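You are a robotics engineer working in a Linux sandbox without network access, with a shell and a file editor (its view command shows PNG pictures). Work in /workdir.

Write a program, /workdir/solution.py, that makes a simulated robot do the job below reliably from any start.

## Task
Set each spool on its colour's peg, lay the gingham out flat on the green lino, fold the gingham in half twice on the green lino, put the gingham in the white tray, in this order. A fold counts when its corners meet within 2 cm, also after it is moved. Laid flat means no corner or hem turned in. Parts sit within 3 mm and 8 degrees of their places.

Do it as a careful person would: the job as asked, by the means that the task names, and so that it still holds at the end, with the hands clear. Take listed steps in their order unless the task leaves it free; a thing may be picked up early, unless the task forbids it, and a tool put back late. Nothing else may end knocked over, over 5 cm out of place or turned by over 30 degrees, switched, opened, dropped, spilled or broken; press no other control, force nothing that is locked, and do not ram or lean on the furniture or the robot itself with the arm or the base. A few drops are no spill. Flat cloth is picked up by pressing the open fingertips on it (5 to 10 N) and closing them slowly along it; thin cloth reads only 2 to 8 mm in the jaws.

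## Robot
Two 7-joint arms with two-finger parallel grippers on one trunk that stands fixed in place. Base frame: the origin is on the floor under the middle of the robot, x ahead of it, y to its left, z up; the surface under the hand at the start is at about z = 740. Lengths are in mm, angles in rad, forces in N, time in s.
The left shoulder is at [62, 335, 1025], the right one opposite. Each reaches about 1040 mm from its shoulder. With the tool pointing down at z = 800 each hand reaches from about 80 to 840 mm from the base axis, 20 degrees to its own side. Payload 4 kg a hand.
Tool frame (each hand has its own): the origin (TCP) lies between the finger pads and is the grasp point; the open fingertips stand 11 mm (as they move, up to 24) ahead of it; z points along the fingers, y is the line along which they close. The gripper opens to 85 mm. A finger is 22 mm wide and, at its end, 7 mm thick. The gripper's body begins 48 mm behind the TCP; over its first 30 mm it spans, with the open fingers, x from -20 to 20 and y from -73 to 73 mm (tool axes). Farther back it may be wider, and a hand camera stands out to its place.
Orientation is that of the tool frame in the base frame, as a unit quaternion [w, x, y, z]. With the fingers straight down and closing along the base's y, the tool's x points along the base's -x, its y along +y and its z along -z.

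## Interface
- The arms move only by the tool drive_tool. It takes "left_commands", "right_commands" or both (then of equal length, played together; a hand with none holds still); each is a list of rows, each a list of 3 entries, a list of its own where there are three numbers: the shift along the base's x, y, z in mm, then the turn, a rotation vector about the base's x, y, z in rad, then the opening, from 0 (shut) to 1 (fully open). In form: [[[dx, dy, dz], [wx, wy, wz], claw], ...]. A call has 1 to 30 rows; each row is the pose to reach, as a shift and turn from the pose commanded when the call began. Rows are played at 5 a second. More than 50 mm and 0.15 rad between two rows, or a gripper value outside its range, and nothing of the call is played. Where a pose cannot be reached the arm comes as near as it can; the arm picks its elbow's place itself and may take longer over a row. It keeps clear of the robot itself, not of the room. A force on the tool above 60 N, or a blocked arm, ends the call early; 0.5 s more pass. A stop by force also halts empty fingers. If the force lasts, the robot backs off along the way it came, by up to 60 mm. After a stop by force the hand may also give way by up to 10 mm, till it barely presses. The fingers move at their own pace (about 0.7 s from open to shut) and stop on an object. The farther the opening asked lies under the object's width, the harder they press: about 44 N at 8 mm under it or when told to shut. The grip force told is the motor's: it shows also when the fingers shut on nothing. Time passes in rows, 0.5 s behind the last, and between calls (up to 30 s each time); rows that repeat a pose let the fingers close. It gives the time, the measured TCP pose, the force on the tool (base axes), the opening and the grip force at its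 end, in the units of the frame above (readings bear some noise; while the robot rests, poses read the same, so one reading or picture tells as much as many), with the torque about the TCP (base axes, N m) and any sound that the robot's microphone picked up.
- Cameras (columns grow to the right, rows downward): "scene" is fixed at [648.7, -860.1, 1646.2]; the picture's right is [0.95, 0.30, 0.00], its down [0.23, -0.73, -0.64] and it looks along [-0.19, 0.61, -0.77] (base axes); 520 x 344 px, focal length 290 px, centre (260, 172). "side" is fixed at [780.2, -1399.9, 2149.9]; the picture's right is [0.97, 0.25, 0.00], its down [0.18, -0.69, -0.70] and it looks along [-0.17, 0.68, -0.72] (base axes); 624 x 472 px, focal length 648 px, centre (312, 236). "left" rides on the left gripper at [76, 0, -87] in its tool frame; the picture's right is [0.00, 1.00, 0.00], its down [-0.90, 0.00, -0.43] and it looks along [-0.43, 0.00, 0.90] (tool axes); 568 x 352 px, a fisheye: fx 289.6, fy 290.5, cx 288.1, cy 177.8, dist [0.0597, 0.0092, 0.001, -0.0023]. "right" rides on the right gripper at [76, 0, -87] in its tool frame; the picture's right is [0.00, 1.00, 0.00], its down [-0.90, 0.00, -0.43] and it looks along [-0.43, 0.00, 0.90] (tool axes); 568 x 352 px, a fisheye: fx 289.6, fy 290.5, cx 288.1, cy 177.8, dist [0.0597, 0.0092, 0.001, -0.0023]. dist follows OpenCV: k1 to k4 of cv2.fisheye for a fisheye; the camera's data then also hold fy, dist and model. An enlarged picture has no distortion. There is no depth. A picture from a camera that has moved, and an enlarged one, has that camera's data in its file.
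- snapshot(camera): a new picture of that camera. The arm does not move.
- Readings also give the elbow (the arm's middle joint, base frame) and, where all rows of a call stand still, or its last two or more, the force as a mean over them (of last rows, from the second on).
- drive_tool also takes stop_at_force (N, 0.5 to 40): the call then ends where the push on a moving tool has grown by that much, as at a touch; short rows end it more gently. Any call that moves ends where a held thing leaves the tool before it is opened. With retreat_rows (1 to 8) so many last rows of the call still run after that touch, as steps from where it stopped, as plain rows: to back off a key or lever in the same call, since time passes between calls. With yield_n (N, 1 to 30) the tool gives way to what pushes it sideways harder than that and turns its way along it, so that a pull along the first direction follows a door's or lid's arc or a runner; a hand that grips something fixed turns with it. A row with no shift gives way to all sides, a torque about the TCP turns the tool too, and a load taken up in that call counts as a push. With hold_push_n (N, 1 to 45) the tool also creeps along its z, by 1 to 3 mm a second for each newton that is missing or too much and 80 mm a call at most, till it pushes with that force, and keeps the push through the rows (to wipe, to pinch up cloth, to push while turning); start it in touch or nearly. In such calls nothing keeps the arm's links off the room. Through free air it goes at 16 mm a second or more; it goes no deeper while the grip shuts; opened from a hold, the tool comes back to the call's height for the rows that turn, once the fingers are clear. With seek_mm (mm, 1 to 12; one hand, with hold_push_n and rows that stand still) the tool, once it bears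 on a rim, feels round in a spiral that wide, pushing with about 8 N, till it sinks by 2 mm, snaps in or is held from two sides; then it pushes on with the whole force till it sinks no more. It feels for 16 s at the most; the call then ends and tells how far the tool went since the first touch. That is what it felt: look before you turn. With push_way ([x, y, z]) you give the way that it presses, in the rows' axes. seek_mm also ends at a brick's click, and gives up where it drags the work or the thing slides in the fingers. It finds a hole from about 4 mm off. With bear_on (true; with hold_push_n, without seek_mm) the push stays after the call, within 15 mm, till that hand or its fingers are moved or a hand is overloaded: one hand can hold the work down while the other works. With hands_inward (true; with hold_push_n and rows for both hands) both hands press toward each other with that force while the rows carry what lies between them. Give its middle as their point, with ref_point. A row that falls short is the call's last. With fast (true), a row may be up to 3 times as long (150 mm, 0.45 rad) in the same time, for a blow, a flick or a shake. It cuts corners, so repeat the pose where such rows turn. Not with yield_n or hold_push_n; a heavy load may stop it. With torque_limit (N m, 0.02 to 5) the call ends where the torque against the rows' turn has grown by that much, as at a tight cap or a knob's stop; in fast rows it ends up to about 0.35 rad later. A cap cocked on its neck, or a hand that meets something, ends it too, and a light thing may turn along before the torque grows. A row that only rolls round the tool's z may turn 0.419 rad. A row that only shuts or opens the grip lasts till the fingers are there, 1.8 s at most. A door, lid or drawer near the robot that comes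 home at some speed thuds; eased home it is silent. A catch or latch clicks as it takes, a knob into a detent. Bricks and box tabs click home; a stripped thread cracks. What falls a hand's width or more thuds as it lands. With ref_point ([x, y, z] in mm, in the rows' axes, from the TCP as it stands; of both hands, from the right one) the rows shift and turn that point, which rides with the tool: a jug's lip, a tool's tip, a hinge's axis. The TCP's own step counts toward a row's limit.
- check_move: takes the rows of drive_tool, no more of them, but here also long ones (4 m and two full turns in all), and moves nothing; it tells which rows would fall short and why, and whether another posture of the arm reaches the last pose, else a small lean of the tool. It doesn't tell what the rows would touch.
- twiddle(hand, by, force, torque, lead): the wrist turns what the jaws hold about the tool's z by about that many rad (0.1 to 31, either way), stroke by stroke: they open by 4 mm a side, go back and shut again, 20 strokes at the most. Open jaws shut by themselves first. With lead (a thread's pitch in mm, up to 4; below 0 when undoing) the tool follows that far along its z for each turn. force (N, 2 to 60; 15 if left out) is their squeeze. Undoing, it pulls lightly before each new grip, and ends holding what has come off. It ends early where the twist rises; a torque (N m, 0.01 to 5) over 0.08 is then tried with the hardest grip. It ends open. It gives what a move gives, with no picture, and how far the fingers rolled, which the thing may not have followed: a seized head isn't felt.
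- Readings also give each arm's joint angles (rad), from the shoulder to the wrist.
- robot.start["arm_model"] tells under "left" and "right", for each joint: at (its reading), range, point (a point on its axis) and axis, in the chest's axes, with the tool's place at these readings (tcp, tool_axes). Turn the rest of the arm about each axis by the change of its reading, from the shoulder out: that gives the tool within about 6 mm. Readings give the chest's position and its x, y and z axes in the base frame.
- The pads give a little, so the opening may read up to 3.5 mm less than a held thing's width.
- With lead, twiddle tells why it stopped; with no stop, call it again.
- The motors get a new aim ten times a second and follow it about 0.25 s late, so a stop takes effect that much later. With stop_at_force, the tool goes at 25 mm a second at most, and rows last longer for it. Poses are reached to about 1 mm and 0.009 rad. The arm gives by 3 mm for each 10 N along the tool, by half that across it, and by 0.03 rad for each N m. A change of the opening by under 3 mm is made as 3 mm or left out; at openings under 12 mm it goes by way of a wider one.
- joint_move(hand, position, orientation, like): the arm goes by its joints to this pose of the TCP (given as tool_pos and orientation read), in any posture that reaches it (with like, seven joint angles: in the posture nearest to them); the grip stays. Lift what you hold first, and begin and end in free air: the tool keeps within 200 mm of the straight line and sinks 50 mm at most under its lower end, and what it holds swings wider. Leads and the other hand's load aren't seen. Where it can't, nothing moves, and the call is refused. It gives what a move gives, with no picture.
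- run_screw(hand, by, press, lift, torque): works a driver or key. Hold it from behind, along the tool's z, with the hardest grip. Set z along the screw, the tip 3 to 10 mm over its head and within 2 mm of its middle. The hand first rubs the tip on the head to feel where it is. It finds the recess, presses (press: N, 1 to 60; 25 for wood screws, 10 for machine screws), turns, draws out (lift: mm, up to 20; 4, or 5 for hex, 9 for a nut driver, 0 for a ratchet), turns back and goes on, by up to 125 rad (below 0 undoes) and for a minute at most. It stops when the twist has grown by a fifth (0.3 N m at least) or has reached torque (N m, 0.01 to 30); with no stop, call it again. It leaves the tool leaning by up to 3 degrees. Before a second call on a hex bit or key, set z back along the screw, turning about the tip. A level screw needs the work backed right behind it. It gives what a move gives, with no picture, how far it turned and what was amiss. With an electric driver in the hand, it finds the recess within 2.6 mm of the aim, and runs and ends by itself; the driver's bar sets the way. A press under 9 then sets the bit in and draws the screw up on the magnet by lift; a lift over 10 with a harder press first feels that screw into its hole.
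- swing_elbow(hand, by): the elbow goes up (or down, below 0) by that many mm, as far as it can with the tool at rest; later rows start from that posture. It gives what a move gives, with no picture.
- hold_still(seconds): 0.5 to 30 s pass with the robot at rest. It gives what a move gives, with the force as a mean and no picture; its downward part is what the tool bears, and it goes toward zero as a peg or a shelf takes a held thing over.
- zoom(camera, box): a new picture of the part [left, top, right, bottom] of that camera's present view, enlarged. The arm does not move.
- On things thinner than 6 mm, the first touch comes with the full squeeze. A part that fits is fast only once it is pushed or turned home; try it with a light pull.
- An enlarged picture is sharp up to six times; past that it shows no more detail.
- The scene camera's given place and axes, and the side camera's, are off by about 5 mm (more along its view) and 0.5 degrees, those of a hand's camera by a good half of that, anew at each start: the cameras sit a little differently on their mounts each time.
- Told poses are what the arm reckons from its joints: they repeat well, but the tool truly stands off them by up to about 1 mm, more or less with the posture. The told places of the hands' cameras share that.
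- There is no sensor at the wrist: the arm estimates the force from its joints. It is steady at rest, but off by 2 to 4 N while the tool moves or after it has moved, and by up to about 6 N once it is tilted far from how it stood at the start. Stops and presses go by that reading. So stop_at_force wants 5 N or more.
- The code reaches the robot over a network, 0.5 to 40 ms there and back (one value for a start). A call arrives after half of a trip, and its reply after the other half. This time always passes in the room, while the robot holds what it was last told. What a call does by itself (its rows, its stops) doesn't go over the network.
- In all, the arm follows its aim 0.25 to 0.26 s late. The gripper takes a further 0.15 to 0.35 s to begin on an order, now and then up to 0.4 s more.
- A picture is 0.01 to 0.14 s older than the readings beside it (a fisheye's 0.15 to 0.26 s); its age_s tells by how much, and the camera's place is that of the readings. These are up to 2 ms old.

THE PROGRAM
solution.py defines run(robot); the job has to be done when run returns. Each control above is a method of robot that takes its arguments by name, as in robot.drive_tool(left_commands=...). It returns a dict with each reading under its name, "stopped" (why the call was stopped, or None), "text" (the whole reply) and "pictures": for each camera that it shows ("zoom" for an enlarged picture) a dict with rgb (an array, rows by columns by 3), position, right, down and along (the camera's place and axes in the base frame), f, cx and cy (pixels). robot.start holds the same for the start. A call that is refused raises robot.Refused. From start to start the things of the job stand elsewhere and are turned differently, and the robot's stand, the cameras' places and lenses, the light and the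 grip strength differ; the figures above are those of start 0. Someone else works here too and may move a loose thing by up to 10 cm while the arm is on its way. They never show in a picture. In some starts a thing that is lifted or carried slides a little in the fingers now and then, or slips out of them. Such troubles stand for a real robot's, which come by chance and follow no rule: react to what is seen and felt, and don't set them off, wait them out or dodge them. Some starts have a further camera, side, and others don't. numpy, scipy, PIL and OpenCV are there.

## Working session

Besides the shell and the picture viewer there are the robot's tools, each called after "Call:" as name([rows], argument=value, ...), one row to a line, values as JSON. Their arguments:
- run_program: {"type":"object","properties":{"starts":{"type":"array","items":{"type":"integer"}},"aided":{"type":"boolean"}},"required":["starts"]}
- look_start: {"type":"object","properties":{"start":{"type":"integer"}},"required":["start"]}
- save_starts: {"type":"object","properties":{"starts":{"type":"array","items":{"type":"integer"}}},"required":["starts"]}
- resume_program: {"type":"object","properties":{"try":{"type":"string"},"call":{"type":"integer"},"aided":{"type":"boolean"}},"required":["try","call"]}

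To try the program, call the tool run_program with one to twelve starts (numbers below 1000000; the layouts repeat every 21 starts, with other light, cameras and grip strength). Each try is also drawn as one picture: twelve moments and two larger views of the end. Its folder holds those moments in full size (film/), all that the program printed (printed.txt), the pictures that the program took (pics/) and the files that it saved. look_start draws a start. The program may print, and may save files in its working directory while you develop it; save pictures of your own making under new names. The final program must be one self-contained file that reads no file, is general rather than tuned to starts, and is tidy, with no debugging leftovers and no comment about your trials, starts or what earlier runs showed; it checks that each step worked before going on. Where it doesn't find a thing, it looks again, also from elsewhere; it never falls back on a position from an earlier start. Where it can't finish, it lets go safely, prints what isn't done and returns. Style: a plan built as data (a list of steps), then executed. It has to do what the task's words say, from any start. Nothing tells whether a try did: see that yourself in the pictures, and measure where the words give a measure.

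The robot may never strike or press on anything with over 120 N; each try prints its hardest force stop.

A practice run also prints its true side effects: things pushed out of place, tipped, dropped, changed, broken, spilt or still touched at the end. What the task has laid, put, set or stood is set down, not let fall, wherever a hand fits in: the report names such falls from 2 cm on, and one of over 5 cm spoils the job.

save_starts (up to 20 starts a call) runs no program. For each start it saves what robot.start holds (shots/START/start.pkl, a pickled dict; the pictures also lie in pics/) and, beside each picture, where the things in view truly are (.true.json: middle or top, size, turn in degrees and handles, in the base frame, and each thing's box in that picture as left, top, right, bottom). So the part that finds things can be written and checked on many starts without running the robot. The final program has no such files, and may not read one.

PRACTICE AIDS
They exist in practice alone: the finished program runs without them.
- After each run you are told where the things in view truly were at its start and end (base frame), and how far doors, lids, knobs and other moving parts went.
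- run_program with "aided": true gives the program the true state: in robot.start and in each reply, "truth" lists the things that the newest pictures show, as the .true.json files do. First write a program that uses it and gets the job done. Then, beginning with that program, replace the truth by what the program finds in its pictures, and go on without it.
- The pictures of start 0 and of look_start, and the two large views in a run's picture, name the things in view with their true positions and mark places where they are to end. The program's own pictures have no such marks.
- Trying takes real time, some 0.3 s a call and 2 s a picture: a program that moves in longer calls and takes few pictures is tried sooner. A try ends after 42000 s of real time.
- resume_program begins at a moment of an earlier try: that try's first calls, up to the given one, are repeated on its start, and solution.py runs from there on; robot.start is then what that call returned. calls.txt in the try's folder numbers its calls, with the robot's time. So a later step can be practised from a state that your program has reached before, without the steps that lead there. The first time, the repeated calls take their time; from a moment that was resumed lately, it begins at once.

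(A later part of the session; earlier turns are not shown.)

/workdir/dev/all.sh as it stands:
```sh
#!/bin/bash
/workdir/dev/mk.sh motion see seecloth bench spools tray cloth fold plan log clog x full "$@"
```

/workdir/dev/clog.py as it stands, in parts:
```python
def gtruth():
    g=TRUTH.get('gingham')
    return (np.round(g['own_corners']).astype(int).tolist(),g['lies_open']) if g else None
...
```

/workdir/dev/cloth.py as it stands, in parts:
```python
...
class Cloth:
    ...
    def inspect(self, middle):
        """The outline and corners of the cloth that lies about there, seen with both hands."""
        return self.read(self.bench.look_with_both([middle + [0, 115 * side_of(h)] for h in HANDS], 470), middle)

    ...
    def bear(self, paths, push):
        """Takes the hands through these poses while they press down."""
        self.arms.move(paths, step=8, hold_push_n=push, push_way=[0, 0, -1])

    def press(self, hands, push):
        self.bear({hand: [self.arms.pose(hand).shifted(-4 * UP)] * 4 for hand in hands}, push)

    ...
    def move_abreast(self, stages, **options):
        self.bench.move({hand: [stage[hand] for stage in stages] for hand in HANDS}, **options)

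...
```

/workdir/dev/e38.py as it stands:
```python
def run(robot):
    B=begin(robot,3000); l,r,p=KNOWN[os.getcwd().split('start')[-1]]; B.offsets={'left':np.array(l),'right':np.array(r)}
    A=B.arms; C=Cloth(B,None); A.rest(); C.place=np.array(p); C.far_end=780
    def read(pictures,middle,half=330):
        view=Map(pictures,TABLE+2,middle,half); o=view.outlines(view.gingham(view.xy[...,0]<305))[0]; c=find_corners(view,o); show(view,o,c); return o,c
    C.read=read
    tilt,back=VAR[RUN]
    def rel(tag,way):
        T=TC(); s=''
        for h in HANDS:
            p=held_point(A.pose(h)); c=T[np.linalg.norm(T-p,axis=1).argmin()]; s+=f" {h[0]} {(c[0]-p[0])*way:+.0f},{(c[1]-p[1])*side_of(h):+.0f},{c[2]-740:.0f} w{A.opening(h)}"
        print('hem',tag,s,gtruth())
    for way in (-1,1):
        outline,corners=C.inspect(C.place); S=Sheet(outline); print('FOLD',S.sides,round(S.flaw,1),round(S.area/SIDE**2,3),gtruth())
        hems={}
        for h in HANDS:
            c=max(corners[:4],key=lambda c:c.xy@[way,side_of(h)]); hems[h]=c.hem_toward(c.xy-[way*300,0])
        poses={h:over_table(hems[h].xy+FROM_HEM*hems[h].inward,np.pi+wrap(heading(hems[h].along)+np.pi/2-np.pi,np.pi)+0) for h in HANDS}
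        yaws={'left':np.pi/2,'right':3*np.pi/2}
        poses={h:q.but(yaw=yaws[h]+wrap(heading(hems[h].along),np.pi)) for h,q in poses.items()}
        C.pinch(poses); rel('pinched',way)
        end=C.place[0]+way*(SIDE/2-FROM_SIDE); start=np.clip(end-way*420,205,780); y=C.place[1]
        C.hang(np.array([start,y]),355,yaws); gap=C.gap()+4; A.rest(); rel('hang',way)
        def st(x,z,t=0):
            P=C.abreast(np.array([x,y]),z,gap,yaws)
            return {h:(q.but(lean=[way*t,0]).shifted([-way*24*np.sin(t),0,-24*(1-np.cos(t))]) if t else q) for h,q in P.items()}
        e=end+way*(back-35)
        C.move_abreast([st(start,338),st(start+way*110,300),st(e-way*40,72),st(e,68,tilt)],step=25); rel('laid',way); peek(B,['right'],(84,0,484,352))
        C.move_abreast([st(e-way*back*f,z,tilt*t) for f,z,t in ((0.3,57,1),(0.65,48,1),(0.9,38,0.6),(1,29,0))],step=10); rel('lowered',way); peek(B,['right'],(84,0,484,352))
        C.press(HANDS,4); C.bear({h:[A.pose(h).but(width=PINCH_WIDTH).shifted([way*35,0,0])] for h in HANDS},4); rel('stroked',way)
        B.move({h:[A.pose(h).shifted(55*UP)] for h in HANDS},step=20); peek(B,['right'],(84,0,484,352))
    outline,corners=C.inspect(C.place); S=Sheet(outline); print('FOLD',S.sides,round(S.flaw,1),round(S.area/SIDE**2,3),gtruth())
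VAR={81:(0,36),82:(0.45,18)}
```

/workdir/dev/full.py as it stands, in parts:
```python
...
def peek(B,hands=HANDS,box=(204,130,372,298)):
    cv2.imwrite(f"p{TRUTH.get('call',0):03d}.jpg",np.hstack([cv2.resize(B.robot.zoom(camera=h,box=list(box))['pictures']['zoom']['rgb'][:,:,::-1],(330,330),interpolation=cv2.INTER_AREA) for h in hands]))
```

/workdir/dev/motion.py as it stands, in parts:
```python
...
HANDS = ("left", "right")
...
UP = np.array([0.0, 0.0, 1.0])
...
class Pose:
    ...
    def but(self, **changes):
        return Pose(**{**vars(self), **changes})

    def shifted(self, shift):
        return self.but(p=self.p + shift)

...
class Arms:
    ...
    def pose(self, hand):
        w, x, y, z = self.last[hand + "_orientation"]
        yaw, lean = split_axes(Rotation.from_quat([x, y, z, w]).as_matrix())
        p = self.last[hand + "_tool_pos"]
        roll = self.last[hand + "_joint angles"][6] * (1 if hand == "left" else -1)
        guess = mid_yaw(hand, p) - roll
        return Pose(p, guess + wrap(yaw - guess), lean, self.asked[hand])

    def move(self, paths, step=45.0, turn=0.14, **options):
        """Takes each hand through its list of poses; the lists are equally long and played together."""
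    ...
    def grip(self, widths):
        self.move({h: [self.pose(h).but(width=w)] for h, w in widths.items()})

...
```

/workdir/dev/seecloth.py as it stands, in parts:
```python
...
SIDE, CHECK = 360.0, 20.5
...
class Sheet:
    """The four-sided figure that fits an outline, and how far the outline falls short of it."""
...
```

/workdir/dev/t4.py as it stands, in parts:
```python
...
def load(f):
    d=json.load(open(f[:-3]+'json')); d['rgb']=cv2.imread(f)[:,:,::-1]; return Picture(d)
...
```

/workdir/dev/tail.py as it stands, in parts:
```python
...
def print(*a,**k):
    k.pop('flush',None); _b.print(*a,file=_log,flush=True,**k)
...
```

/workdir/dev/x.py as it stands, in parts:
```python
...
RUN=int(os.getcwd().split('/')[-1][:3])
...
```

```bash
cd /workdir; ls shots | head -30 | tr '\n' ' '; python3 - <<'E'
import json,glob
f=sorted(glob.glob('shots/8/pics/*scene*.true.json'))[0]
d=json.load(open(f))
for t in (d if isinstance(d,list) else d['things']):
    if 'gingham' in t['name'] or 'lino' in t['name'] or 'tray' in t['name']: print(t)
E
cat runs/082_start8/log.txt | cut -c1-220; cat dev/seq.py dev/sum.py dev/r.sh dev/mk.sh dev/noS.py
```

```text
0 1 10 11 12 13 14 15 16 17 18 19 2 20 21 22 23 24 25 26 27 28 29 3 30 31 32 33 34 35 {'name': 'gingham', 'centre': [778.0, 235.0, 759.0], 'corners': [[653.0, 309.0, 744.0], [798.0, 100.0, 763.0], [864.0, 233.0, 755.0], [794.0, 349.0, 742.0]], 'top_z': 795.0, 'own_corners': [[781.0, 200.0, 742.0], [794.0, 108.0, 756.0], [798.0, 100.0, 763.0], [672.0, 289.0, 741.0]], 'lies_open': 0.27, 'box': [181, 267, 268, 344]}
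{'name': 'green lino', 'top': [590.0, -85.0, 740.0], 'size': [950.0, 580.0], 'yaw': -90.0}
{'name': 'fabric tray', 'top': [476.0, -430.0, 744.0], 'size': [252.0, 252.0], 'yaw': -73.0}
{'name': 'white tray', 'centre': [476.0, -430.0, 755.0], 'size': [260.0, 260.0, 30.0], 'yaw': -73.0, 'tilt': 0, 'foot_top_z': [740.0, 770.0], 'box': [171, 94, 268, 162]}
[6 t247] see [([701, 127], 0.84, 3), ([701, -228], 0.81, 3), ([331, 135], 0.81, 2), ([330, -221], 0.75, 1)] 0.98
FOLD [379.3 354.8 371.7 351.1] 5.3 1.022 ([[333, 134, 741], [330, -222, 743], [699, -229, 741], [699, 125, 746]], 0.98)
[10 t259] pinched l[375, 122, 788] w2.8 r[375, -211, 788] w2.4 [[361, 132, 741], [358, -222, 743], [690, -231, 741], [694, 121, 746]] 0.91
hem pinched  l +14,+10,1 w2.8 r +17,+11,3 w2.4 ([[361, 132, 741], [358, -222, 743], [690, -231, 741], [694, 121, 746]], 0.91)
hem hang  l -11,+5,307 w2.8 r -10,+8,305 w2.4 ([[796, 121, 1047], [794, -219, 1045], [813, -226, 752], [818, 124, 759]], 0.13)
hem laid  l +24,+10,26 w2.8 r +27,+11,27 w2.4 ([[373, 129, 766], [371, -224, 767], [707, -226, 741], [705, 124, 746]], 0.88)
hem lowered  l +28,+9,1 w2.8 r +27,+11,1 w2.4 ([[383, 128, 741], [383, -225, 741], [707, -226, 741], [705, 124, 746]], 0.86)
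hem stroked  l +46,+9,1 w40.4 r +46,+11,2 w40.4 ([[329, 128, 741], [329, -225, 742], [656, -227, 741], [653, 125, 746]], 0.85)
[25 t281] see [([654, 128], 0.84, 4), ([658, -226], 0.82, 2), ([327, 129], 0.69, 3), ([331, -224], 0.59, 1)] 0.84
FOLD [327.4 356.8 322.  353.2] 4.1 0.89 ([[329, 127, 741], [331, -223, 744], [656, -227, 741], [652, 125, 746]], 0.84)
[29 t292] pinched l[610, 120, 786] w2.4 r[613, -215, 787] w2.8 [[344, 120, 741], [356, -233, 744], [636, -228, 752], [628, 125, 742]] 0.75
hem pinched  l +18,+6,2 w2.4 r +23,+13,12 w2.8 ([[344, 120, 741], [356, -233, 744], [636, -228, 752], [628, 125, 742]], 0.75)
hem hang  l +13,+6,306 w2.4 r +23,+13,320 w2.8 ([[237, 118, 746], [238, -231, 764], [248, -226, 1060], [238, 125, 1046]], 0.1)
hem laid  l +29,+5,32 w2.4 r +31,+12,46 w2.8 ([[315, 120, 741], [327, -236, 742], [654, -227, 786], [651, 126, 772]], 0.88)
hem lowered  l +27,+7,2 w2.4 r +22,+14,6 w2.8 ([[315, 120, 741], [327, -236, 742], [632, -229, 746], [636, 127, 742]], 0.86)
hem stroked  l +45,+6,2 w40.0 r +43,+12,2 w40.4 ([[354, 136, 741], [351, -221, 743], [688, -226, 742], [690, 127, 742]], 0.89)
[44 t316] see [([351, 136], 0.81, 3), ([350, -220], 0.78, 1), ([688, -224], 0.66, 1), ([693, 128], 0.59, 3)] 0.89
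FOLD [338.4 351.6 337.5 358.8] 3.6 0.927 ([[354, 136, 741], [350, -221, 742], [688, -225, 741], [693, 125, 741]], 0.89)
import sys,glob,cv2,numpy as np,os
# python3 dev/seq.py SIZE COLS PATTERN run_dir[:first-last] ...
size,cols,pat=int(sys.argv[1]),int(sys.argv[2]),sys.argv[3]; T=[]
for a in sys.argv[4:]:
    d,_,r=a.partition(':'); lo,hi=map(int,r.split('-')) if r else (0,9999)
    for f in sorted(glob.glob(f'/workdir/runs/{d}/[{pat}][0-9]*.jpg'),key=lambda f:int(os.path.basename(f)[1:-4])):
        n=int(os.path.basename(f)[1:-4])
        if not lo<=n<=hi: continue
        im=cv2.imread(f)
        if len(im)==660: im=im[40:-40,40:-40]
        for k in range(max(1,round(im.shape[1]/im.shape[0]))):
            i=cv2.resize(im[:,k*len(im):(k+1)*len(im)],(size,size),interpolation=cv2.INTER_AREA)
            cv2.putText(i,f"{d.split('start')[-1]}:{n}",(2,13),0,0.45,(0,0,0),3); cv2.putText(i,f"{d.split('start')[-1]}:{n}",(2,13),0,0.45,(255,255,255),1); T.append(i)
    if os.environ.get('ROW'): T+=[T[0]*0]*(-len(T)%cols)
T+=[T[0]*0]*(-len(T)%cols); cv2.imwrite('/workdir/view/m.png',np.vstack([np.hstack(T[i:i+cols]) for i in range(0,len(T),cols)])); print(len(T))
import sys,glob,re
# compact summary of a batch: python3 dev/sum.py RUN_FIRST RUN_LAST
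a,b=int(sys.argv[1]),int(sys.argv[-1])
for d in sorted(glob.glob('/workdir/runs/*_start*'),key=lambda d:(d.split('/')[-1][:3],int(d.split('start')[-1]))):
    n=d.split('/')[-1]
    if not a<=int(n[:3])<=b: continue
    out=[]; t=''
    try: L=open(d+'/log.txt').read().split('\n')
    except OSError: continue
    for l in L:
        m=re.match(r'\[(\d+) t(\d+)\]',l)
        if m: c,t=m.groups()
        if '==' in l[:20]: out.append(f"|{l.split('== ')[1].split()[0]}@{t}") if l.split('== ')[1].split()[0] in('make','lay','fold','put','take') else 0
        elif l.startswith('  sheet'): w=l.split(); out.append(f"s{float(w[-1])*100:.0f}/{float(w[-2]):.0f}")
        elif 'FOLD' in l:
            m=re.search(r'deeper \[(.*?)\] broader \[(.*?)\] flaw (\S+) miss \[(.*?)\]',l)
            if m: f=lambda s:','.join(f'{float(v):.0f}' for v in s.split()); v=[int(x) for x in m[4].split(',')]; out.append(f"F(d{f(m[1])} b{f(m[2])} f{float(m[3]):.0f})={v[1] if v[-1]>200 else v[-1]}")
        elif 'TRAY over' in l: out.append('T'+l.split()[4])
        elif ' heap' in l: out.append('heap')
        elif 'trailed' in l: out.append('tr')
        elif ' taut' in l: out.append('^')
        elif 'NOT OK' in l: out.append(f'NOK{c}')
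        elif 'looking again' in l or l.startswith(('could not','not done','ABORT','the job','Traceback')) or 'Error' in l: out.append(f"<{c}:{l.replace('; looking again','')[:60]}>")
    print(n,'L%d'%(int(n.split('start')[1])%21),' '.join(out),f't{t}')
#!/bin/bash
# short logs and pictures of runs
cd /workdir; date; F=""
for r in "$@"; do echo "-- $r"; grep -E "strip|hem|pinched|hang|FOLD|TRAY|Trouble|could|Error|NOT OK" runs/${r}_start*/log.txt | cut -c1-190 | head -14
F="$F $(ls runs/${r}_start*/[vpt][0-9]*.jpg | awk -F/ '{print substr($3,2) " " $0}' | sort | cut -d' ' -f2 | head -12)"; done
python3 - $F <<'P'
import cv2,numpy as np,sys
T=[]
for f in sys.argv[1:]:
    i=cv2.imread(f)
    if '/v' in f: i=i[170:-170,170:-170]
    for k in range(round(i.shape[1]/i.shape[0])): T.append(cv2.resize(i[:,k*i.shape[0]:(k+1)*i.shape[0]],(240,240),interpolation=cv2.INTER_AREA))
import os; n=int(os.environ.get("N",8)); T+=[T[0]*0]*(-len(T)%n); cv2.imwrite('view/m.png',np.vstack([np.hstack(T[i:i+n]) for i in range(0,len(T),n)]))
P
#!/bin/bash
cd /workdir; f=""; for n in "$@"; do f="$f dev/$n.py"; done
cat $f dev/tail.py > solution.py && python3 -m py_compile solution.py && date
SKIP=(1,7)
```

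```bash
cd /workdir; cat dev/spools.py
```

```text
# ---------------------------------------------------------------- the spools

TURNING_LEAN = 0.52


class Grasp:
    """A pose that takes a spool, the spool's middle then, and what can be done with that hold."""

    def __init__(self, hand, middle, yaw, lean, ahead, width, use, liking=0.0, axis_turn=0.0):
        self.lean, self.width, self.use, self.liking, self.axis_turn = lean, width, use, liking, axis_turn
        pose = Pose(middle, easy_yaw(hand, middle, yaw, 2 * np.pi), lean * toward(yaw), width)
        self.pose = pose.shifted(-pose.axes @ ahead)
        self.in_hand = np.array(ahead, float)

    def holding(self, middle, yaw, lean=None):
        """The pose that brings the held spool's middle there."""
        pose = Pose(middle, yaw, (self.lean if lean is None else lean) * toward(yaw), 0)
        return pose.shifted(-pose.axes @ self.in_hand)


class Spools:
    """Sets the spools on their pegs with the hand that is nearer to the stand."""

    def __init__(self, bench):
        self.bench, self.arms, self.done = bench, bench.arms, set()
        self.hand, self.row, self.board = "left", None, None

    def look_for_pegs(self, xy):
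        picture = self.bench.look(self.hand, xy, 380, np.pi / 2, WIDE)
        holes = find_holes(Map([picture], STAND_TOP + SPOOL_LENGTH, xy, 260))
        return find_pegs(Map([picture], STAND_TOP, xy, 300, 1.5), holes)

    def find_stand(self):
        """Finds the pegs and notes which of them bear a spool."""
        bench = self.bench
        rough = self.row or find_pegs(Map(bench.overview, STAND_TOP, (540, -85), np.array([400, 640]), 2.0))
        places = [(x, y) for y in (300, 100, -100) for x in (440, 640)]
        for xy in ([rough[2][1]] if rough else []) + places:
            row = self.look_for_pegs(xy)
            if row and norm(row[2][1] - xy) > 40:
                row = self.look_for_pegs(row[2][1])
            names = [name for name, _ in self.row or row or []]
            if not row or set(names) != set(COLOURS):
                continue
            self.row = [(name, p) for name, (_, p) in zip(names, row)]
            self.done = {name for name, (bare, _) in zip(names, row) if not bare}
            self.pegs, self.stand, self.way = dict(self.row), row[2][1], unit(row[-1][1] - row[0][1])
            if self.board is None:
                view, beside = bench.table, np.array(list(self.pegs.values()))
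                side = min((1, -1), key=lambda s: view.at(view.lino, beside + s * 75 * across(self.way)).mean())
                self.board = self.stand + side * 40 * across(self.way)
            return
        raise Trouble("the pegs are not in sight")

    def off_board(self, xy):
        """The shortest way from the board to this place."""
        axes = np.array([self.way, across(self.way)])
        local = axes @ (xy - self.board)
        return (local - np.clip(local, [-155, -80], [155, 80])) @ axes

    def spools_in(self, picture, xy, half):
        tops, sides = (Map([picture], TABLE + z, xy, half) for z in (48, 19))
        lying = find_lying(sides)
        standing = [Spool(p) for p in find_holes(tops)
                    if all(norm(picture.onto(at(p, tops.z), sides.z) - s.xy) > 25 for s in lying)]
        barred = sides.box(self.stand, self.way, 152, 38) | sides.grown(sides.gingham(), -18)
        return [s for s in standing + lying if sides.at(barred, s.xy) < 0.5 and self.bench.on_lino(s.xy, 20)]

    def search(self):
        """Yields the loose spools, near the board first and then all over the lino."""
        front = unit(self.board - self.stand)
        places = [self.board + x * self.way + 45 * front for x in (-110, 110)]
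        wider = [p for p in self.board + lattice(np.arange(-300, 601, 200), np.arange(-650, 201, 200))
                 if self.bench.on_lino(p, 40) and norm(p - SHOULDER[self.hand][:2]) < 780]
        for xy in places + sorted(wider, key=lambda p: norm(p - self.board)):
            found = self.spools_in(self.bench.look(self.hand, xy, 380), xy, 220)
            yield from sorted(found, key=lambda s: (s.axis is not None, norm(s.xy - xy)))

    def look_closely(self, xy):
        """The spool that is now nearest to this place, seen from straight above, and the room around it."""
        for _ in range(3):
            picture = self.bench.look(self.hand, xy, 270)
            found = self.spools_in(picture, xy, 130)
            if not found:
                break
            spool = min(found, key=lambda s: norm(s.xy - xy))
            if norm(spool.xy - xy) > 25:
                xy = spool.xy
                continue
            view = Map([picture] + self.bench.overview, TABLE + 15, xy, 200)
            board = view.box(self.board, self.way, 155, 80)
            cloth = view.gingham()
            things = view.grown(view.grown(~view.lino & ~view.grown(board, 8) & ~view.grown(cloth, 5), -2), 2)
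            things = (things | view.grown(cloth, -20)) & ~spool.footprint(view, 8) & self.bench.on_lino(view.xy, -12)
            others = [s.footprint(view) for s in found if s is not spool]
            row = view.box(self.stand, self.way, 135, 15)
            levels = {BOARD_TOP + 1: board, STAND_TOP + 1: view.box(self.stand, self.way, 148, 28),
                      BOARD_TOP + SPOOL_LENGTH + 2: np.any(others + [things], 0), STAND_TOP + SPOOL_LENGTH + 2: row}
            return spool, view, {height: view.distance(mask) for height, mask in levels.items()}
        raise Trouble("a spool is no longer where it was seen")

    def grasps(self, spool):
        """The ways to take this spool."""
        off = self.off_board(spool.xy)
        floor = BOARD_TOP if norm(off) < 7 else TABLE
        if spool.axis is None:
            may_lean = 7 <= norm(off) < 40
            middle = at(spool.xy - may_lean * 5 * unit(off), floor + SPOOL_LENGTH / 2)
            for yaw, lean in lattice(np.arange(24) * np.pi / 12, (0.25, 0.42)):
                ahead = np.array([6 * np.sin(lean), 0, 8 + 6 * np.cos(lean)])
                liking = -8 * lean - may_lean * 12 * abs(unit(off) @ across(toward(yaw)))
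                yield Grasp(self.hand, middle, yaw, lean, ahead, 44 + 4 * may_lean, "move" if may_lean else "peg", liking)
            return
        middle = at(spool.xy, floor + SPOOL_RADIUS)
        for yaw in heading(spool.axis) + np.array([0, np.pi]):
            yield Grasp(self.hand, middle, yaw, TURNING_LEAN, (0, 0, 15.5), 42, "stand", 6)
            for lean in (0, 0.25, -0.25):
                yield Grasp(self.hand, middle, yaw, lean, (0, 0, 13), 42, "lay", -4 * abs(lean), np.pi / 2)
                yield Grasp(self.hand, middle, yaw + np.pi / 2, lean, (0, 0, 24), 54, "lay", -2 - 4 * abs(lean))

    def choose(self, spool, view, levels):
        """The best grasp and the room it has."""
        options = []
        for grasp in self.grasps(spool):
            twist = abs(grasp.pose.yaw - mid_yaw(self.hand, spool.xy))
            if twist < 2.5 and in_reach(self.hand, grasp.pose):
                room = clearance(view, levels, grasp.pose)
                options.append((2 * min(room, 7) + 0.05 * min(room, 30) + grasp.liking - 0.5 * twist, room, grasp))
        if not options:
            raise Trouble("a spool is out of reach")
        return max(options, key=lambda option: option[0])[:0:-1]

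    def take(self, grasp):
        bench, hand = self.bench, self.hand
        back = -grasp.pose.axes[:, 2] if grasp.use == "stand" else UP
        bench.travel(hand, grasp.pose.shifted(42 * back))
        if not self.arms.go(hand, grasp.pose, stop_at_force=9) and norm(self.arms.pose(hand).p - grasp.pose.p) > 4:
            raise Trouble("the fingers met something")
        self.arms.grip({hand: 0})
        if not grasp.width - 23 < self.arms.opening(hand) < grasp.width - 5:
            self.arms.grip({hand: grasp.width})
            raise Trouble("the fingers missed the spool")

    def carry(self, goal):
        self.bench.travel(self.hand, goal, STAND_TOP + SPOOL_LENGTH + 48)
        if self.arms.opening(self.hand) < 20:
            raise Trouble("the spool slipped out")

    def let_go(self, grasp, back=UP):
        self.arms.grip({self.hand: grasp.width + 4})
        self.bench.go(self.hand, self.arms.pose(self.hand).shifted(50 * back), step=25)

    def find_room(self, spool):
        """A place on the lino that is free just now and where the hand can lie low."""
        bench = self.bench

        def best(view):
            reach = np.linalg.norm(view.xy - SHOULDER[self.hand][:2], axis=-1)
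            allowed = (reach > 535) & (reach < 610) & (view.xy[..., 0] > 400)
            return bench.free_place(view, spool.xy, allowed, spool.footprint(view, 20))

        place = best(bench.table)
        return best(Map([bench.look(self.hand, place, 380, box=WIDE)] + bench.overview, TABLE, place, 220, 2.0))

    def set_down(self, grasp, place):
        """Sets the held spool down, upright if the hold allows it."""
        bench, hand = self.bench, self.hand
        floor = BOARD_TOP if norm(self.off_board(place)) < 7 else TABLE
        middle = at(place, floor + (SPOOL_RADIUS if grasp.use == "lay" else SPOOL_LENGTH / 2))
        yaw = mid_yaw(hand, place)
        if grasp.use == "stand":
            pose = grasp.holding(middle, yaw, TURNING_LEAN - np.pi / 2)
            self.carry(grasp.holding(middle + 90 * UP, yaw, 0))
            bench.go(hand, pose.shifted(70 * UP), pose.shifted(40 * UP), pose.shifted(16 * UP))
        else:
            pose = grasp.holding(middle, grasp.pose.yaw if grasp.use == "peg" else yaw + grasp.axis_turn)
            self.carry(pose.shifted(18 * UP))
        self.arms.go(hand, pose.shifted(-10 * UP), stop_at_force=6)
        self.let_go(grasp, unit(UP - pose.axes[:, 2]))

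    def set_on_peg(self, grasp):
        """Names the held spool's colour and sets it on that peg; False if it is still in the hand."""
        bench, hand = self.bench, self.hand
        now = self.arms.pose(hand)
        bench.go(hand, within_reach(hand, now.but(p=at(now.p, CLEAR_Z))))
        picture, now = bench.picture(hand, FINGERTIPS), self.arms.pose(hand)
        colour = thread_colour(picture, now.p + now.axes @ grasp.in_hand - UP * SPOOL_LENGTH / 2)
        if colour in self.done:
            return False
        yaw = easy_yaw(hand, self.pegs[colour], heading(self.way))
        self.carry(within_reach(hand, grasp.holding(at(self.pegs[colour], PEG_TOP + 52), yaw)))
        peg = find_disc(bench.picture(hand, FINGERTIPS), self.pegs[colour])
        if peg is None:
            return False
        seated = grasp.holding(at(peg, STAND_TOP + SPOOL_LENGTH / 2), yaw)
        bench.go(hand, seated.shifted(UP * (PEG_TOP - STAND_TOP + 12)), step=20)
        self.arms.go(hand, seated.shifted(-8 * UP), stop_at_force=7)
        if self.arms.pose(hand).p[2] > seated.p[2] + 16:
            self.arms.go(hand, *[self.arms.pose(hand)] * 3, hold_push_n=8, seek_mm=5, push_way=[0, 0, -1])
        print(stamp(), "seated", colour, self.arms.pose(hand).p - seated.p)  # dev
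        if self.arms.pose(hand).p[2] > seated.p[2] + 16:
            return False
        self.let_go(grasp)
        self.done.add(colour)
        return True

    def handle(self, xy, fussy):
        """Works on the spool at this place till it is on its peg; False if it has too little room as yet."""
        place = None
        for _ in range(5):
            spool, view, levels = self.look_closely(xy)
            grasp, room = self.choose(spool, view, levels)
            note(self, spool, grasp, room)  # dev
            if room < 2 and fussy:
                return False
            if grasp.use != "peg" and place is None:
                place, xy = self.find_room(spool), spool.xy
                continue
            self.take(grasp)
            if grasp.use != "peg":
                self.set_down(grasp, place)
                xy = place
            elif self.set_on_peg(grasp):
                return True
            else:
                self.set_down(grasp, spool.xy)
                self.find_stand()
                break
        raise Trouble("a spool would not go on its peg")

    def recover(self):
        """Sets down what the hand may still hold and lifts it clear."""
        hand = self.hand
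        if self.arms.asked[hand] == 0 and self.arms.opening(hand) > 20:
            self.arms.go(hand, self.arms.pose(hand).shifted(-150 * UP), stop_at_force=6)
            self.arms.grip({hand: self.arms.opening(hand) + 16})
        self.arms.go(hand, within_reach(hand, self.arms.pose(hand).shifted(70 * UP)))
        self.bench.go_home()

    def set_all(self):
        self.bench.park(other(self.hand))
        self.find_stand()
        for _ in range(len(COLOURS) + 7):
            if len(self.done) == len(COLOURS):
                return
            try:
                put_off = []
                for spool in itertools.islice(self.search(), len(COLOURS) - len(self.done)):
                    if self.handle(spool.xy, True):
                        break
                    put_off.append(spool)
                else:
                    if not put_off:
                        raise Trouble("no loose spool is in sight")
                    self.handle(put_off[0].xy, False)
            except Trouble as trouble:
                print(f"spools: {trouble}; looking again")
                self.recover()
            if len(self.done) == len(COLOURS):
                self.find_stand()
        if len(self.done) < len(COLOURS):
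            raise Trouble("not on their pegs: " + ", ".join(c for c in COLOURS if c not in self.done))
```

```bash
cd /workdir; python3 dev/seq.py 330 4 pv 082_start8:10-44
```

```text
8
```

View /workdir/view/m.png

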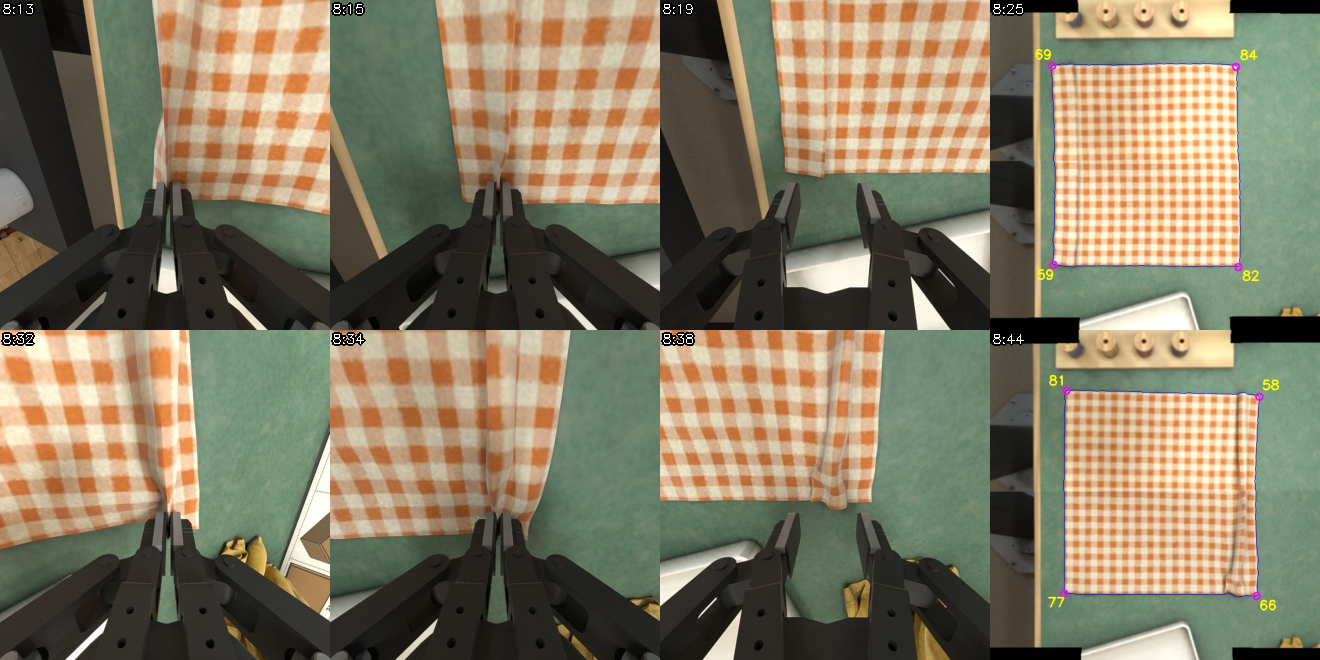

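```bash
cd /workdir; python3 - <<'E'
s=open('dev/e38.py').read()
a=s.index("        C.move_abreast([st(e-way*back*f"); b=s.index("    outline,corners=C.inspect(C.place); S=Sheet(outline); print('FOLD',S.sides,round(S.flaw,1),round(S.area/SIDE**2,3),gtruth())\nVAR")
s=s[:a]+'''        C.move_abreast([st(e-way*back*f,z,tilt*t) for f,z,t in ((0.3,57,1),(0.65,48,1),(0.9,38,0.6),(1,29,0))],step=10); rel('lowered',way)
        if push: C.press(HANDS,push); C.bear({h:[A.pose(h).but(width=44)] for h in HANDS},push)
        else: A.grip({h:44 for h in HANDS})
        rel('opened',way); peek(B,['right'],(84,0,484,352))
        if not push: C.press(HANDS,4)
        C.bear({h:[A.pose(h).shifted([way*25,0,0])] for h in HANDS},4); rel('stroked',way)
        B.move({h:[A.pose(h).shifted(55*UP)] for h in HANDS},step=20); peek(B,['right'],(84,0,484,352))
'''+s[b:]
s=s.replace("tilt,back=VAR[RUN]","tilt,back,push=VAR[RUN]").replace("VAR={81:(0,36),82:(0.45,18)}","VAR={83:(0.45,18,6),84:(0.45,0,6),85:(0.45,10,0)}").replace("; peek(B,['right'],(84,0,484,352))\n        C.move_abreast([st(e-way*back*f","\n        C.move_abreast([st(e-way*back*f")
s=s.replace("print('hem',tag,s,gtruth())","print('hem',tag,s,'len',round(np.ptp(T[:,0])),gtruth()[1])")
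open('dev/e39.py','w').write(s)
E
dev/all.sh e39
```

```text
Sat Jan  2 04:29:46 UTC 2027
```

Call:
resume_program(try="034_start8", call=110, aided=true)

```text
start 8: the program ran to its end; ended at 317 s after 44 calls; force stops 0; side effects: none; picture: runs/083_start8/film.png
truly, at the start (base frame, mm): red linen spool middle [493.0, 207.0, 769.0], turned -90.0 degrees; green linen spool middle [641.0, 231.0, 769.0], turned -14.0 degrees; blue linen spool middle [373.0, 207.0, 769.0], turned -90.0 degrees; yellow linen spool middle [433.0, 207.0, 769.0], turned -90.0 degrees; black linen spool middle [553.0, 207.0, 769.0], turned -90.0 degrees; gingham middle [778.0, 235.0, 759.0], its own corners [[781.0, 200.0, 742.0], [794.0, 108.0, 756.0], [798.0, 100.0, 763.0], [672.0, 289.0, 741.0]], 27% lying open; green lino top [590.0, -85.0, 740.0], turned -90.0 degrees; fabric tray top [476.0, -430.0, 744.0], turned -73.0 degrees; thread stand middle [493.0, 295.0, 772.0], turned -90.0 degrees; thread board middle [493.0, 255.0, 744.0], turned -90.0 degrees; white tray middle [476.0, -430.0, 755.0], turned -73.0 degrees; yellow painting t-shirt middle [766.0, -410.0, 775.0], its own corners (two of the hem, then the upper outer ends) [[847.0, -415.0, 742.0], [771.0, -433.0, 741.0], [750.0, -312.0, 741.0], [827.0, -483.0, 743.0]], the middle of its top edge [674.0, -357.0, 742.0], 17% lying open
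truly, at the end (base frame, mm): red linen spool middle [493.0, 207.0, 769.0], turned -90.0 degrees; green linen spool middle [672.0, 236.0, 754.0], turned -90.0 degrees; blue linen spool middle [373.0, 207.0, 769.0], turned -90.0 degrees; yellow linen spool middle [433.0, 207.0, 769.0], turned -90.0 degrees; black linen spool middle [553.0, 207.0, 769.0], turned -90.0 degrees; gingham middle [515.0, -58.0, 743.0], its own corners [[317.0, 101.0, 741.0], [356.0, -253.0, 743.0], [681.0, -223.0, 741.0], [643.0, 127.0, 744.0]], 87% lying open; green lino top [590.0, -85.0, 740.0], turned -90.0 degrees; fabric tray top [476.0, -430.0, 744.0], turned -73.0 degrees; thread board middle [493.0, 255.0, 744.0], turned -90.0 degrees; thread stand middle [493.0, 295.0, 772.0], turned -90.0 degrees; white tray middle [476.0, -430.0, 755.0], turned -73.0 degrees
```

Call:
resume_program(try="034_start8", call=110, aided=true)

```text
start 8: the program ran to its end; ended at 319 s after 44 calls; force stops 0; side effects: none; picture: runs/084_start8/film.png
truly, at the start (base frame, mm): red linen spool middle [493.0, 207.0, 769.0], turned -90.0 degrees; green linen spool middle [641.0, 231.0, 769.0], turned -14.0 degrees; blue linen spool middle [373.0, 207.0, 769.0], turned -90.0 degrees; yellow linen spool middle [433.0, 207.0, 769.0], turned -90.0 degrees; black linen spool middle [553.0, 207.0, 769.0], turned -90.0 degrees; gingham middle [778.0, 235.0, 759.0], its own corners [[781.0, 200.0, 742.0], [794.0, 108.0, 756.0], [798.0, 100.0, 763.0], [672.0, 289.0, 741.0]], 27% lying open; green lino top [590.0, -85.0, 740.0], turned -90.0 degrees; fabric tray top [476.0, -430.0, 744.0], turned -73.0 degrees; thread stand middle [493.0, 295.0, 772.0], turned -90.0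 degrees; thread board middle [493.0, 255.0, 744.0], turned -90.0 degrees; white tray middle [476.0, -430.0, 755.0], turned -73.0 degrees; yellow painting t-shirt middle [766.0, -410.0, 775.0], its own corners (two of the hem, then the upper outer ends) [[847.0, -415.0, 742.0], [771.0, -433.0, 741.0], [750.0, -312.0, 741.0], [827.0, -483.0, 743.0]], the middle of its top edge [674.0, -357.0, 742.0], 17% lying open
truly, at the end (base frame, mm): red linen spool middle [493.0, 207.0, 769.0], turned -90.0 degrees; green linen spool middle [672.0, 236.0, 754.0], turned -90.0 degrees; blue linen spool middle [373.0, 207.0, 769.0], turned -90.0 degrees; yellow linen spool middle [433.0, 207.0, 769.0], turned -90.0 degrees; black linen spool middle [553.0, 207.0, 769.0], turned -90.0 degrees; gingham middle [509.0, -65.0, 742.0], its own corners [[299.0, 85.0, 741.0], [358.0, -267.0, 743.0], [688.0, -224.0, 742.0], [673.0, 125.0, 744.0]], 94% lying open; green lino top [590.0, -85.0, 740.0], turned -90.0 degrees; fabric tray top [476.0, -430.0, 744.0], turned -73.0 degrees; thread board middle [493.0, 255.0, 744.0], turned -90.0 degrees; thread stand middle [493.0, 295.0, 772.0], turned -90.0 degrees; white tray middle [476.0, -430.0, 755.0], turned -73.0 degrees
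```

Call:
resume_program(try="034_start8", call=110, aided=true)

```text
start 8: the program ran to its end; ended at 318 s after 44 calls; force stops 0; side effects: none; picture: runs/085_start8/film.png
truly, at the start (base frame, mm): red linen spool middle [493.0, 207.0, 769.0], turned -90.0 degrees; green linen spool middle [641.0, 231.0, 769.0], turned -14.0 degrees; blue linen spool middle [373.0, 207.0, 769.0], turned -90.0 degrees; yellow linen spool middle [433.0, 207.0, 769.0], turned -90.0 degrees; black linen spool middle [553.0, 207.0, 769.0], turned -90.0 degrees; gingham middle [778.0, 235.0, 759.0], its own corners [[781.0, 200.0, 742.0], [794.0, 108.0, 756.0], [798.0, 100.0, 763.0], [672.0, 289.0, 741.0]], 27% lying open; green lino top [590.0, -85.0, 740.0], turned -90.0 degrees; fabric tray top [476.0, -430.0, 744.0], turned -73.0 degrees; thread stand middle [493.0, 295.0, 772.0], turned -90.0 degrees; thread board middle [493.0, 255.0, 744.0], turned -90.0 degrees; white tray middle [476.0, -430.0, 755.0], turned -73.0 degrees; yellow painting t-shirt middle [766.0, -410.0, 775.0], its own corners (two of the hem, then the upper outer ends) [[847.0, -415.0, 742.0], [771.0, -433.0, 741.0], [750.0, -312.0, 741.0], [827.0, -483.0, 743.0]], the middle of its top edge [674.0, -357.0, 742.0], 17% lying open
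truly, at the end (base frame, mm): red linen spool middle [493.0, 207.0, 769.0], turned -90.0 degrees; green linen spool middle [672.0, 236.0, 754.0], turned -90.0 degrees; blue linen spool middle [373.0, 207.0, 769.0], turned -90.0 degrees; yellow linen spool middle [433.0, 207.0, 769.0], turned -90.0 degrees; black linen spool middle [553.0, 207.0, 769.0], turned -90.0 degrees; gingham middle [508.0, -45.0, 743.0], its own corners [[333.0, 141.0, 741.0], [320.0, -215.0, 743.0], [665.0, -227.0, 742.0], [679.0, 119.0, 743.0]], 91% lying open; green lino top [590.0, -85.0, 740.0], turned -90.0 degrees; fabric tray top [476.0, -430.0, 744.0], turned -73.0 degrees; thread board middle [493.0, 255.0, 744.0], turned -90.0 degrees; thread stand middle [493.0, 295.0, 772.0], turned -90.0 degrees; white tray middle [476.0, -430.0, 755.0], turned -73.0 degrees
```

```bash
cd /workdir; for r in 083 084 085; do echo == $r; grep -E "^hem (laid|low|open|stro)|FOLD|Error|Trouble" runs/${r}_start8/log.txt | cut -c1-100; done; ROW=1 python3 dev/seq.py 240 6 pv 083_start8:10-60 084_start8:10-60 085_start8:10-60
```

```text
== 083
FOLD [379.3 354.8 371.7 351.1] 5.3 1.022 ([[333, 134, 741], [330, -222, 743], [699, -229, 741], [699
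hem laid  l +25,+11,26 w2.8 r +26,+11,27 w2.4 len 335 0.89
hem lowered  l +27,+10,1 w2.8 r +27,+11,1 w2.4 len 323 0.87
hem opened  l +48,+9,1 w44.4 r +47,+11,2 w44.4 len 326 0.86
hem stroked  l +46,+9,1 w44.8 r +46,+10,2 w44.8 len 325 0.85
FOLD [327.3 356.8 322.6 354. ] 4.0 0.892 ([[339, 128, 742], [338, -222, 744], [664, -227, 741], [663
hem laid  l +29,+7,32 w2.8 r +27,+11,29 w2.4 len 337 0.9
hem lowered  l +26,+7,2 w2.8 r +27,+10,1 w2.4 len 322 0.88
hem opened  l +30,+7,2 w44.0 r +48,+9,1 w44.4 len 345 0.87
hem stroked  l +7,+7,4 w44.4 r +44,+9,1 w44.8 len 362 0.87
FOLD [335.8 356.5 322.8 358.3] 6.7 0.907 ([[317, 101, 741], [356, -253, 743], [681, -223, 741], [643
== 084
FOLD [379.3 354.8 371.7 351.1] 5.3 1.022 ([[333, 134, 741], [330, -222, 743], [699, -229, 741], [699
hem laid  l +25,+10,26 w2.8 r +27,+10,28 w2.4 len 335 0.88
hem lowered  l +27,+10,1 w2.8 r +27,+10,1 w2.4 len 341 0.9
hem opened  l +42,+9,1 w44.4 r +41,+10,1 w44.4 len 355 0.93
hem stroked  l +41,+9,1 w44.4 r +41,+10,1 w44.4 len 378 1.0
FOLD [380.9 356.1 376.3 355.1] 3.7 1.037 ([[346, 129, 741], [348, -224, 743], [722, -226, 741], [719
hem laid  l +28,+6,29 w2.8 r +30,+12,49 w2.4 len 340 0.9
hem lowered  l +26,+6,2 w2.8 r +23,+13,8 w2.4 len 341 0.9
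hem opened  l +41,+6,2 w43.6 r +45,+13,6 w44.0 len 361 0.91
hem stroked  l +40,+5,2 w44.0 r +43,+13,6 w44.4 len 378 0.94
FOLD [337.2 350.2 381.1 359.5] 15.7 0.977 ([[299, 85, 741], [358, -267, 743], [688, -224, 742], [673
== 085
FOLD [379.3 354.8 371.7 351.1] 5.3 1.022 ([[333, 134, 741], [330, -222, 743], [699, -229, 741], [699
hem laid  l +25,+10,27 w2.8 r +27,+11,27 w2.4 len 335 0.88
hem lowered  l +27,+9,1 w2.8 r +27,+11,2 w2.4 len 327 0.86
hem opened  l +33,+6,1 w44.4 r +39,+7,1 w43.6 len 338 0.87
hem stroked  l +33,+6,0 w44.8 r +39,+7,1 w44.0 len 339 0.86
FOLD [349.6 357.7 311.5 353.4] 14.0 0.906 ([[359, 126, 741], [338, -217, 741], [685, -230, 741], [68
hem laid  l +30,+6,32 w2.8 r +30,+11,48 w2.8 len 339 0.92
hem lowered  l +26,+7,3 w2.8 r +23,+14,4 w2.8 len 329 0.89
hem opened  l +43,+1,3 w43.6 r +30,+13,2 w44.0 len 345 0.9
hem stroked  l +42,+0,3 w44.0 r +30,+14,1 w44.4 len 357 0.91
FOLD [349.5 350.7 340.6 358.3] 4.6 0.945 ([[333, 141, 741], [320, -215, 743], [665, -227, 742], [679
18
```

View /workdir/view/m.png

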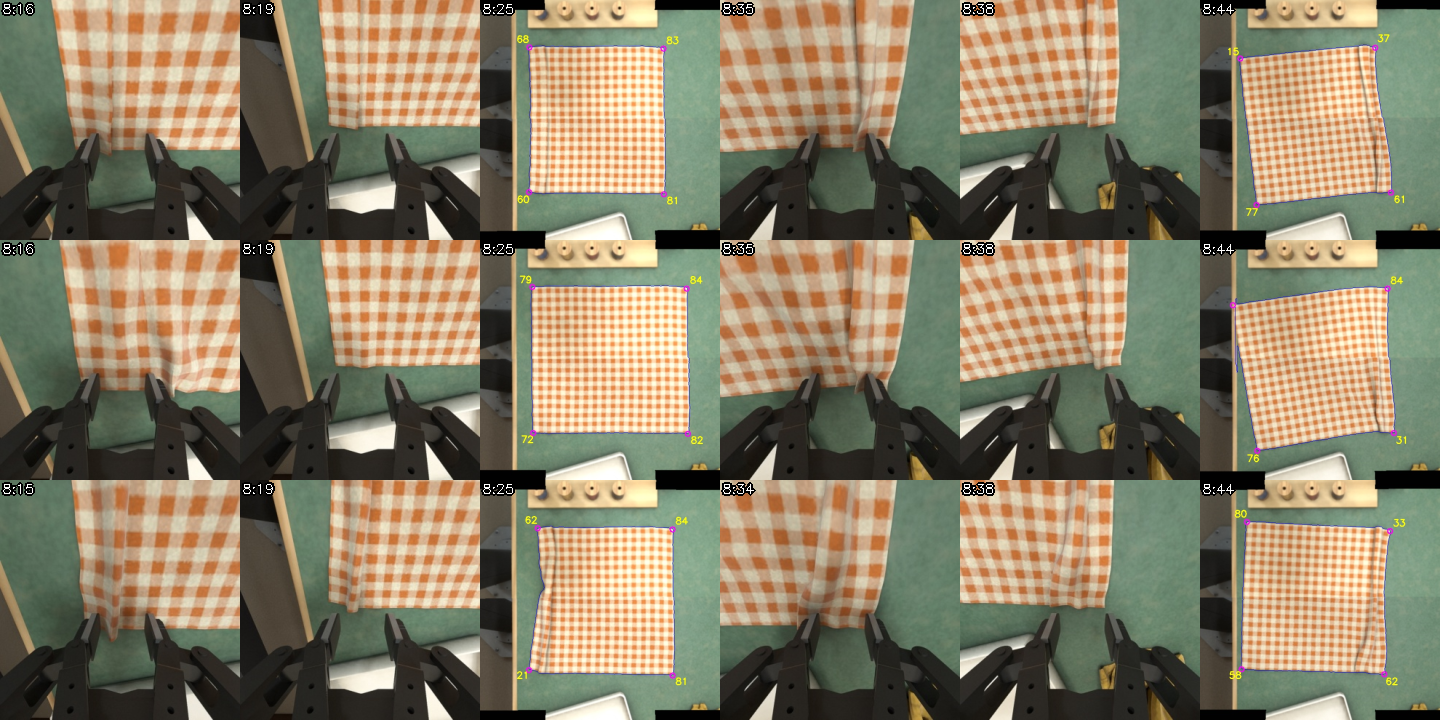

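```bash
cd /workdir
ls runs/080_start111/pics | head -8; ls runs/080_start111/pics | wc -l; python3 - <<'E'
import cv2,numpy as np,glob
T=[]
for s in range(100,112):
    F=sorted(glob.glob(f'/workdir/runs/080_start{s}/v*.jpg'))
    im=cv2.imread(F[-1]); T.append(cv2.putText(cv2.resize(im,(300,300),interpolation=cv2.INTER_AREA),str(s),(2,14),0,0.5,(0,0,255),2))
cv2.imwrite('/workdir/view/m.png',np.vstack([np.hstack(T[:6]),np.hstack(T[6:])]))
E
```

```text
000_left.json
000_left.png
000_right.json
000_right.png
000_scene.json
000_scene.png
000_side.json
000_side.png
194Traceback (most recent call last):
  File "<stdin>", line 5, in <module>
IndexError: list index out of range
```

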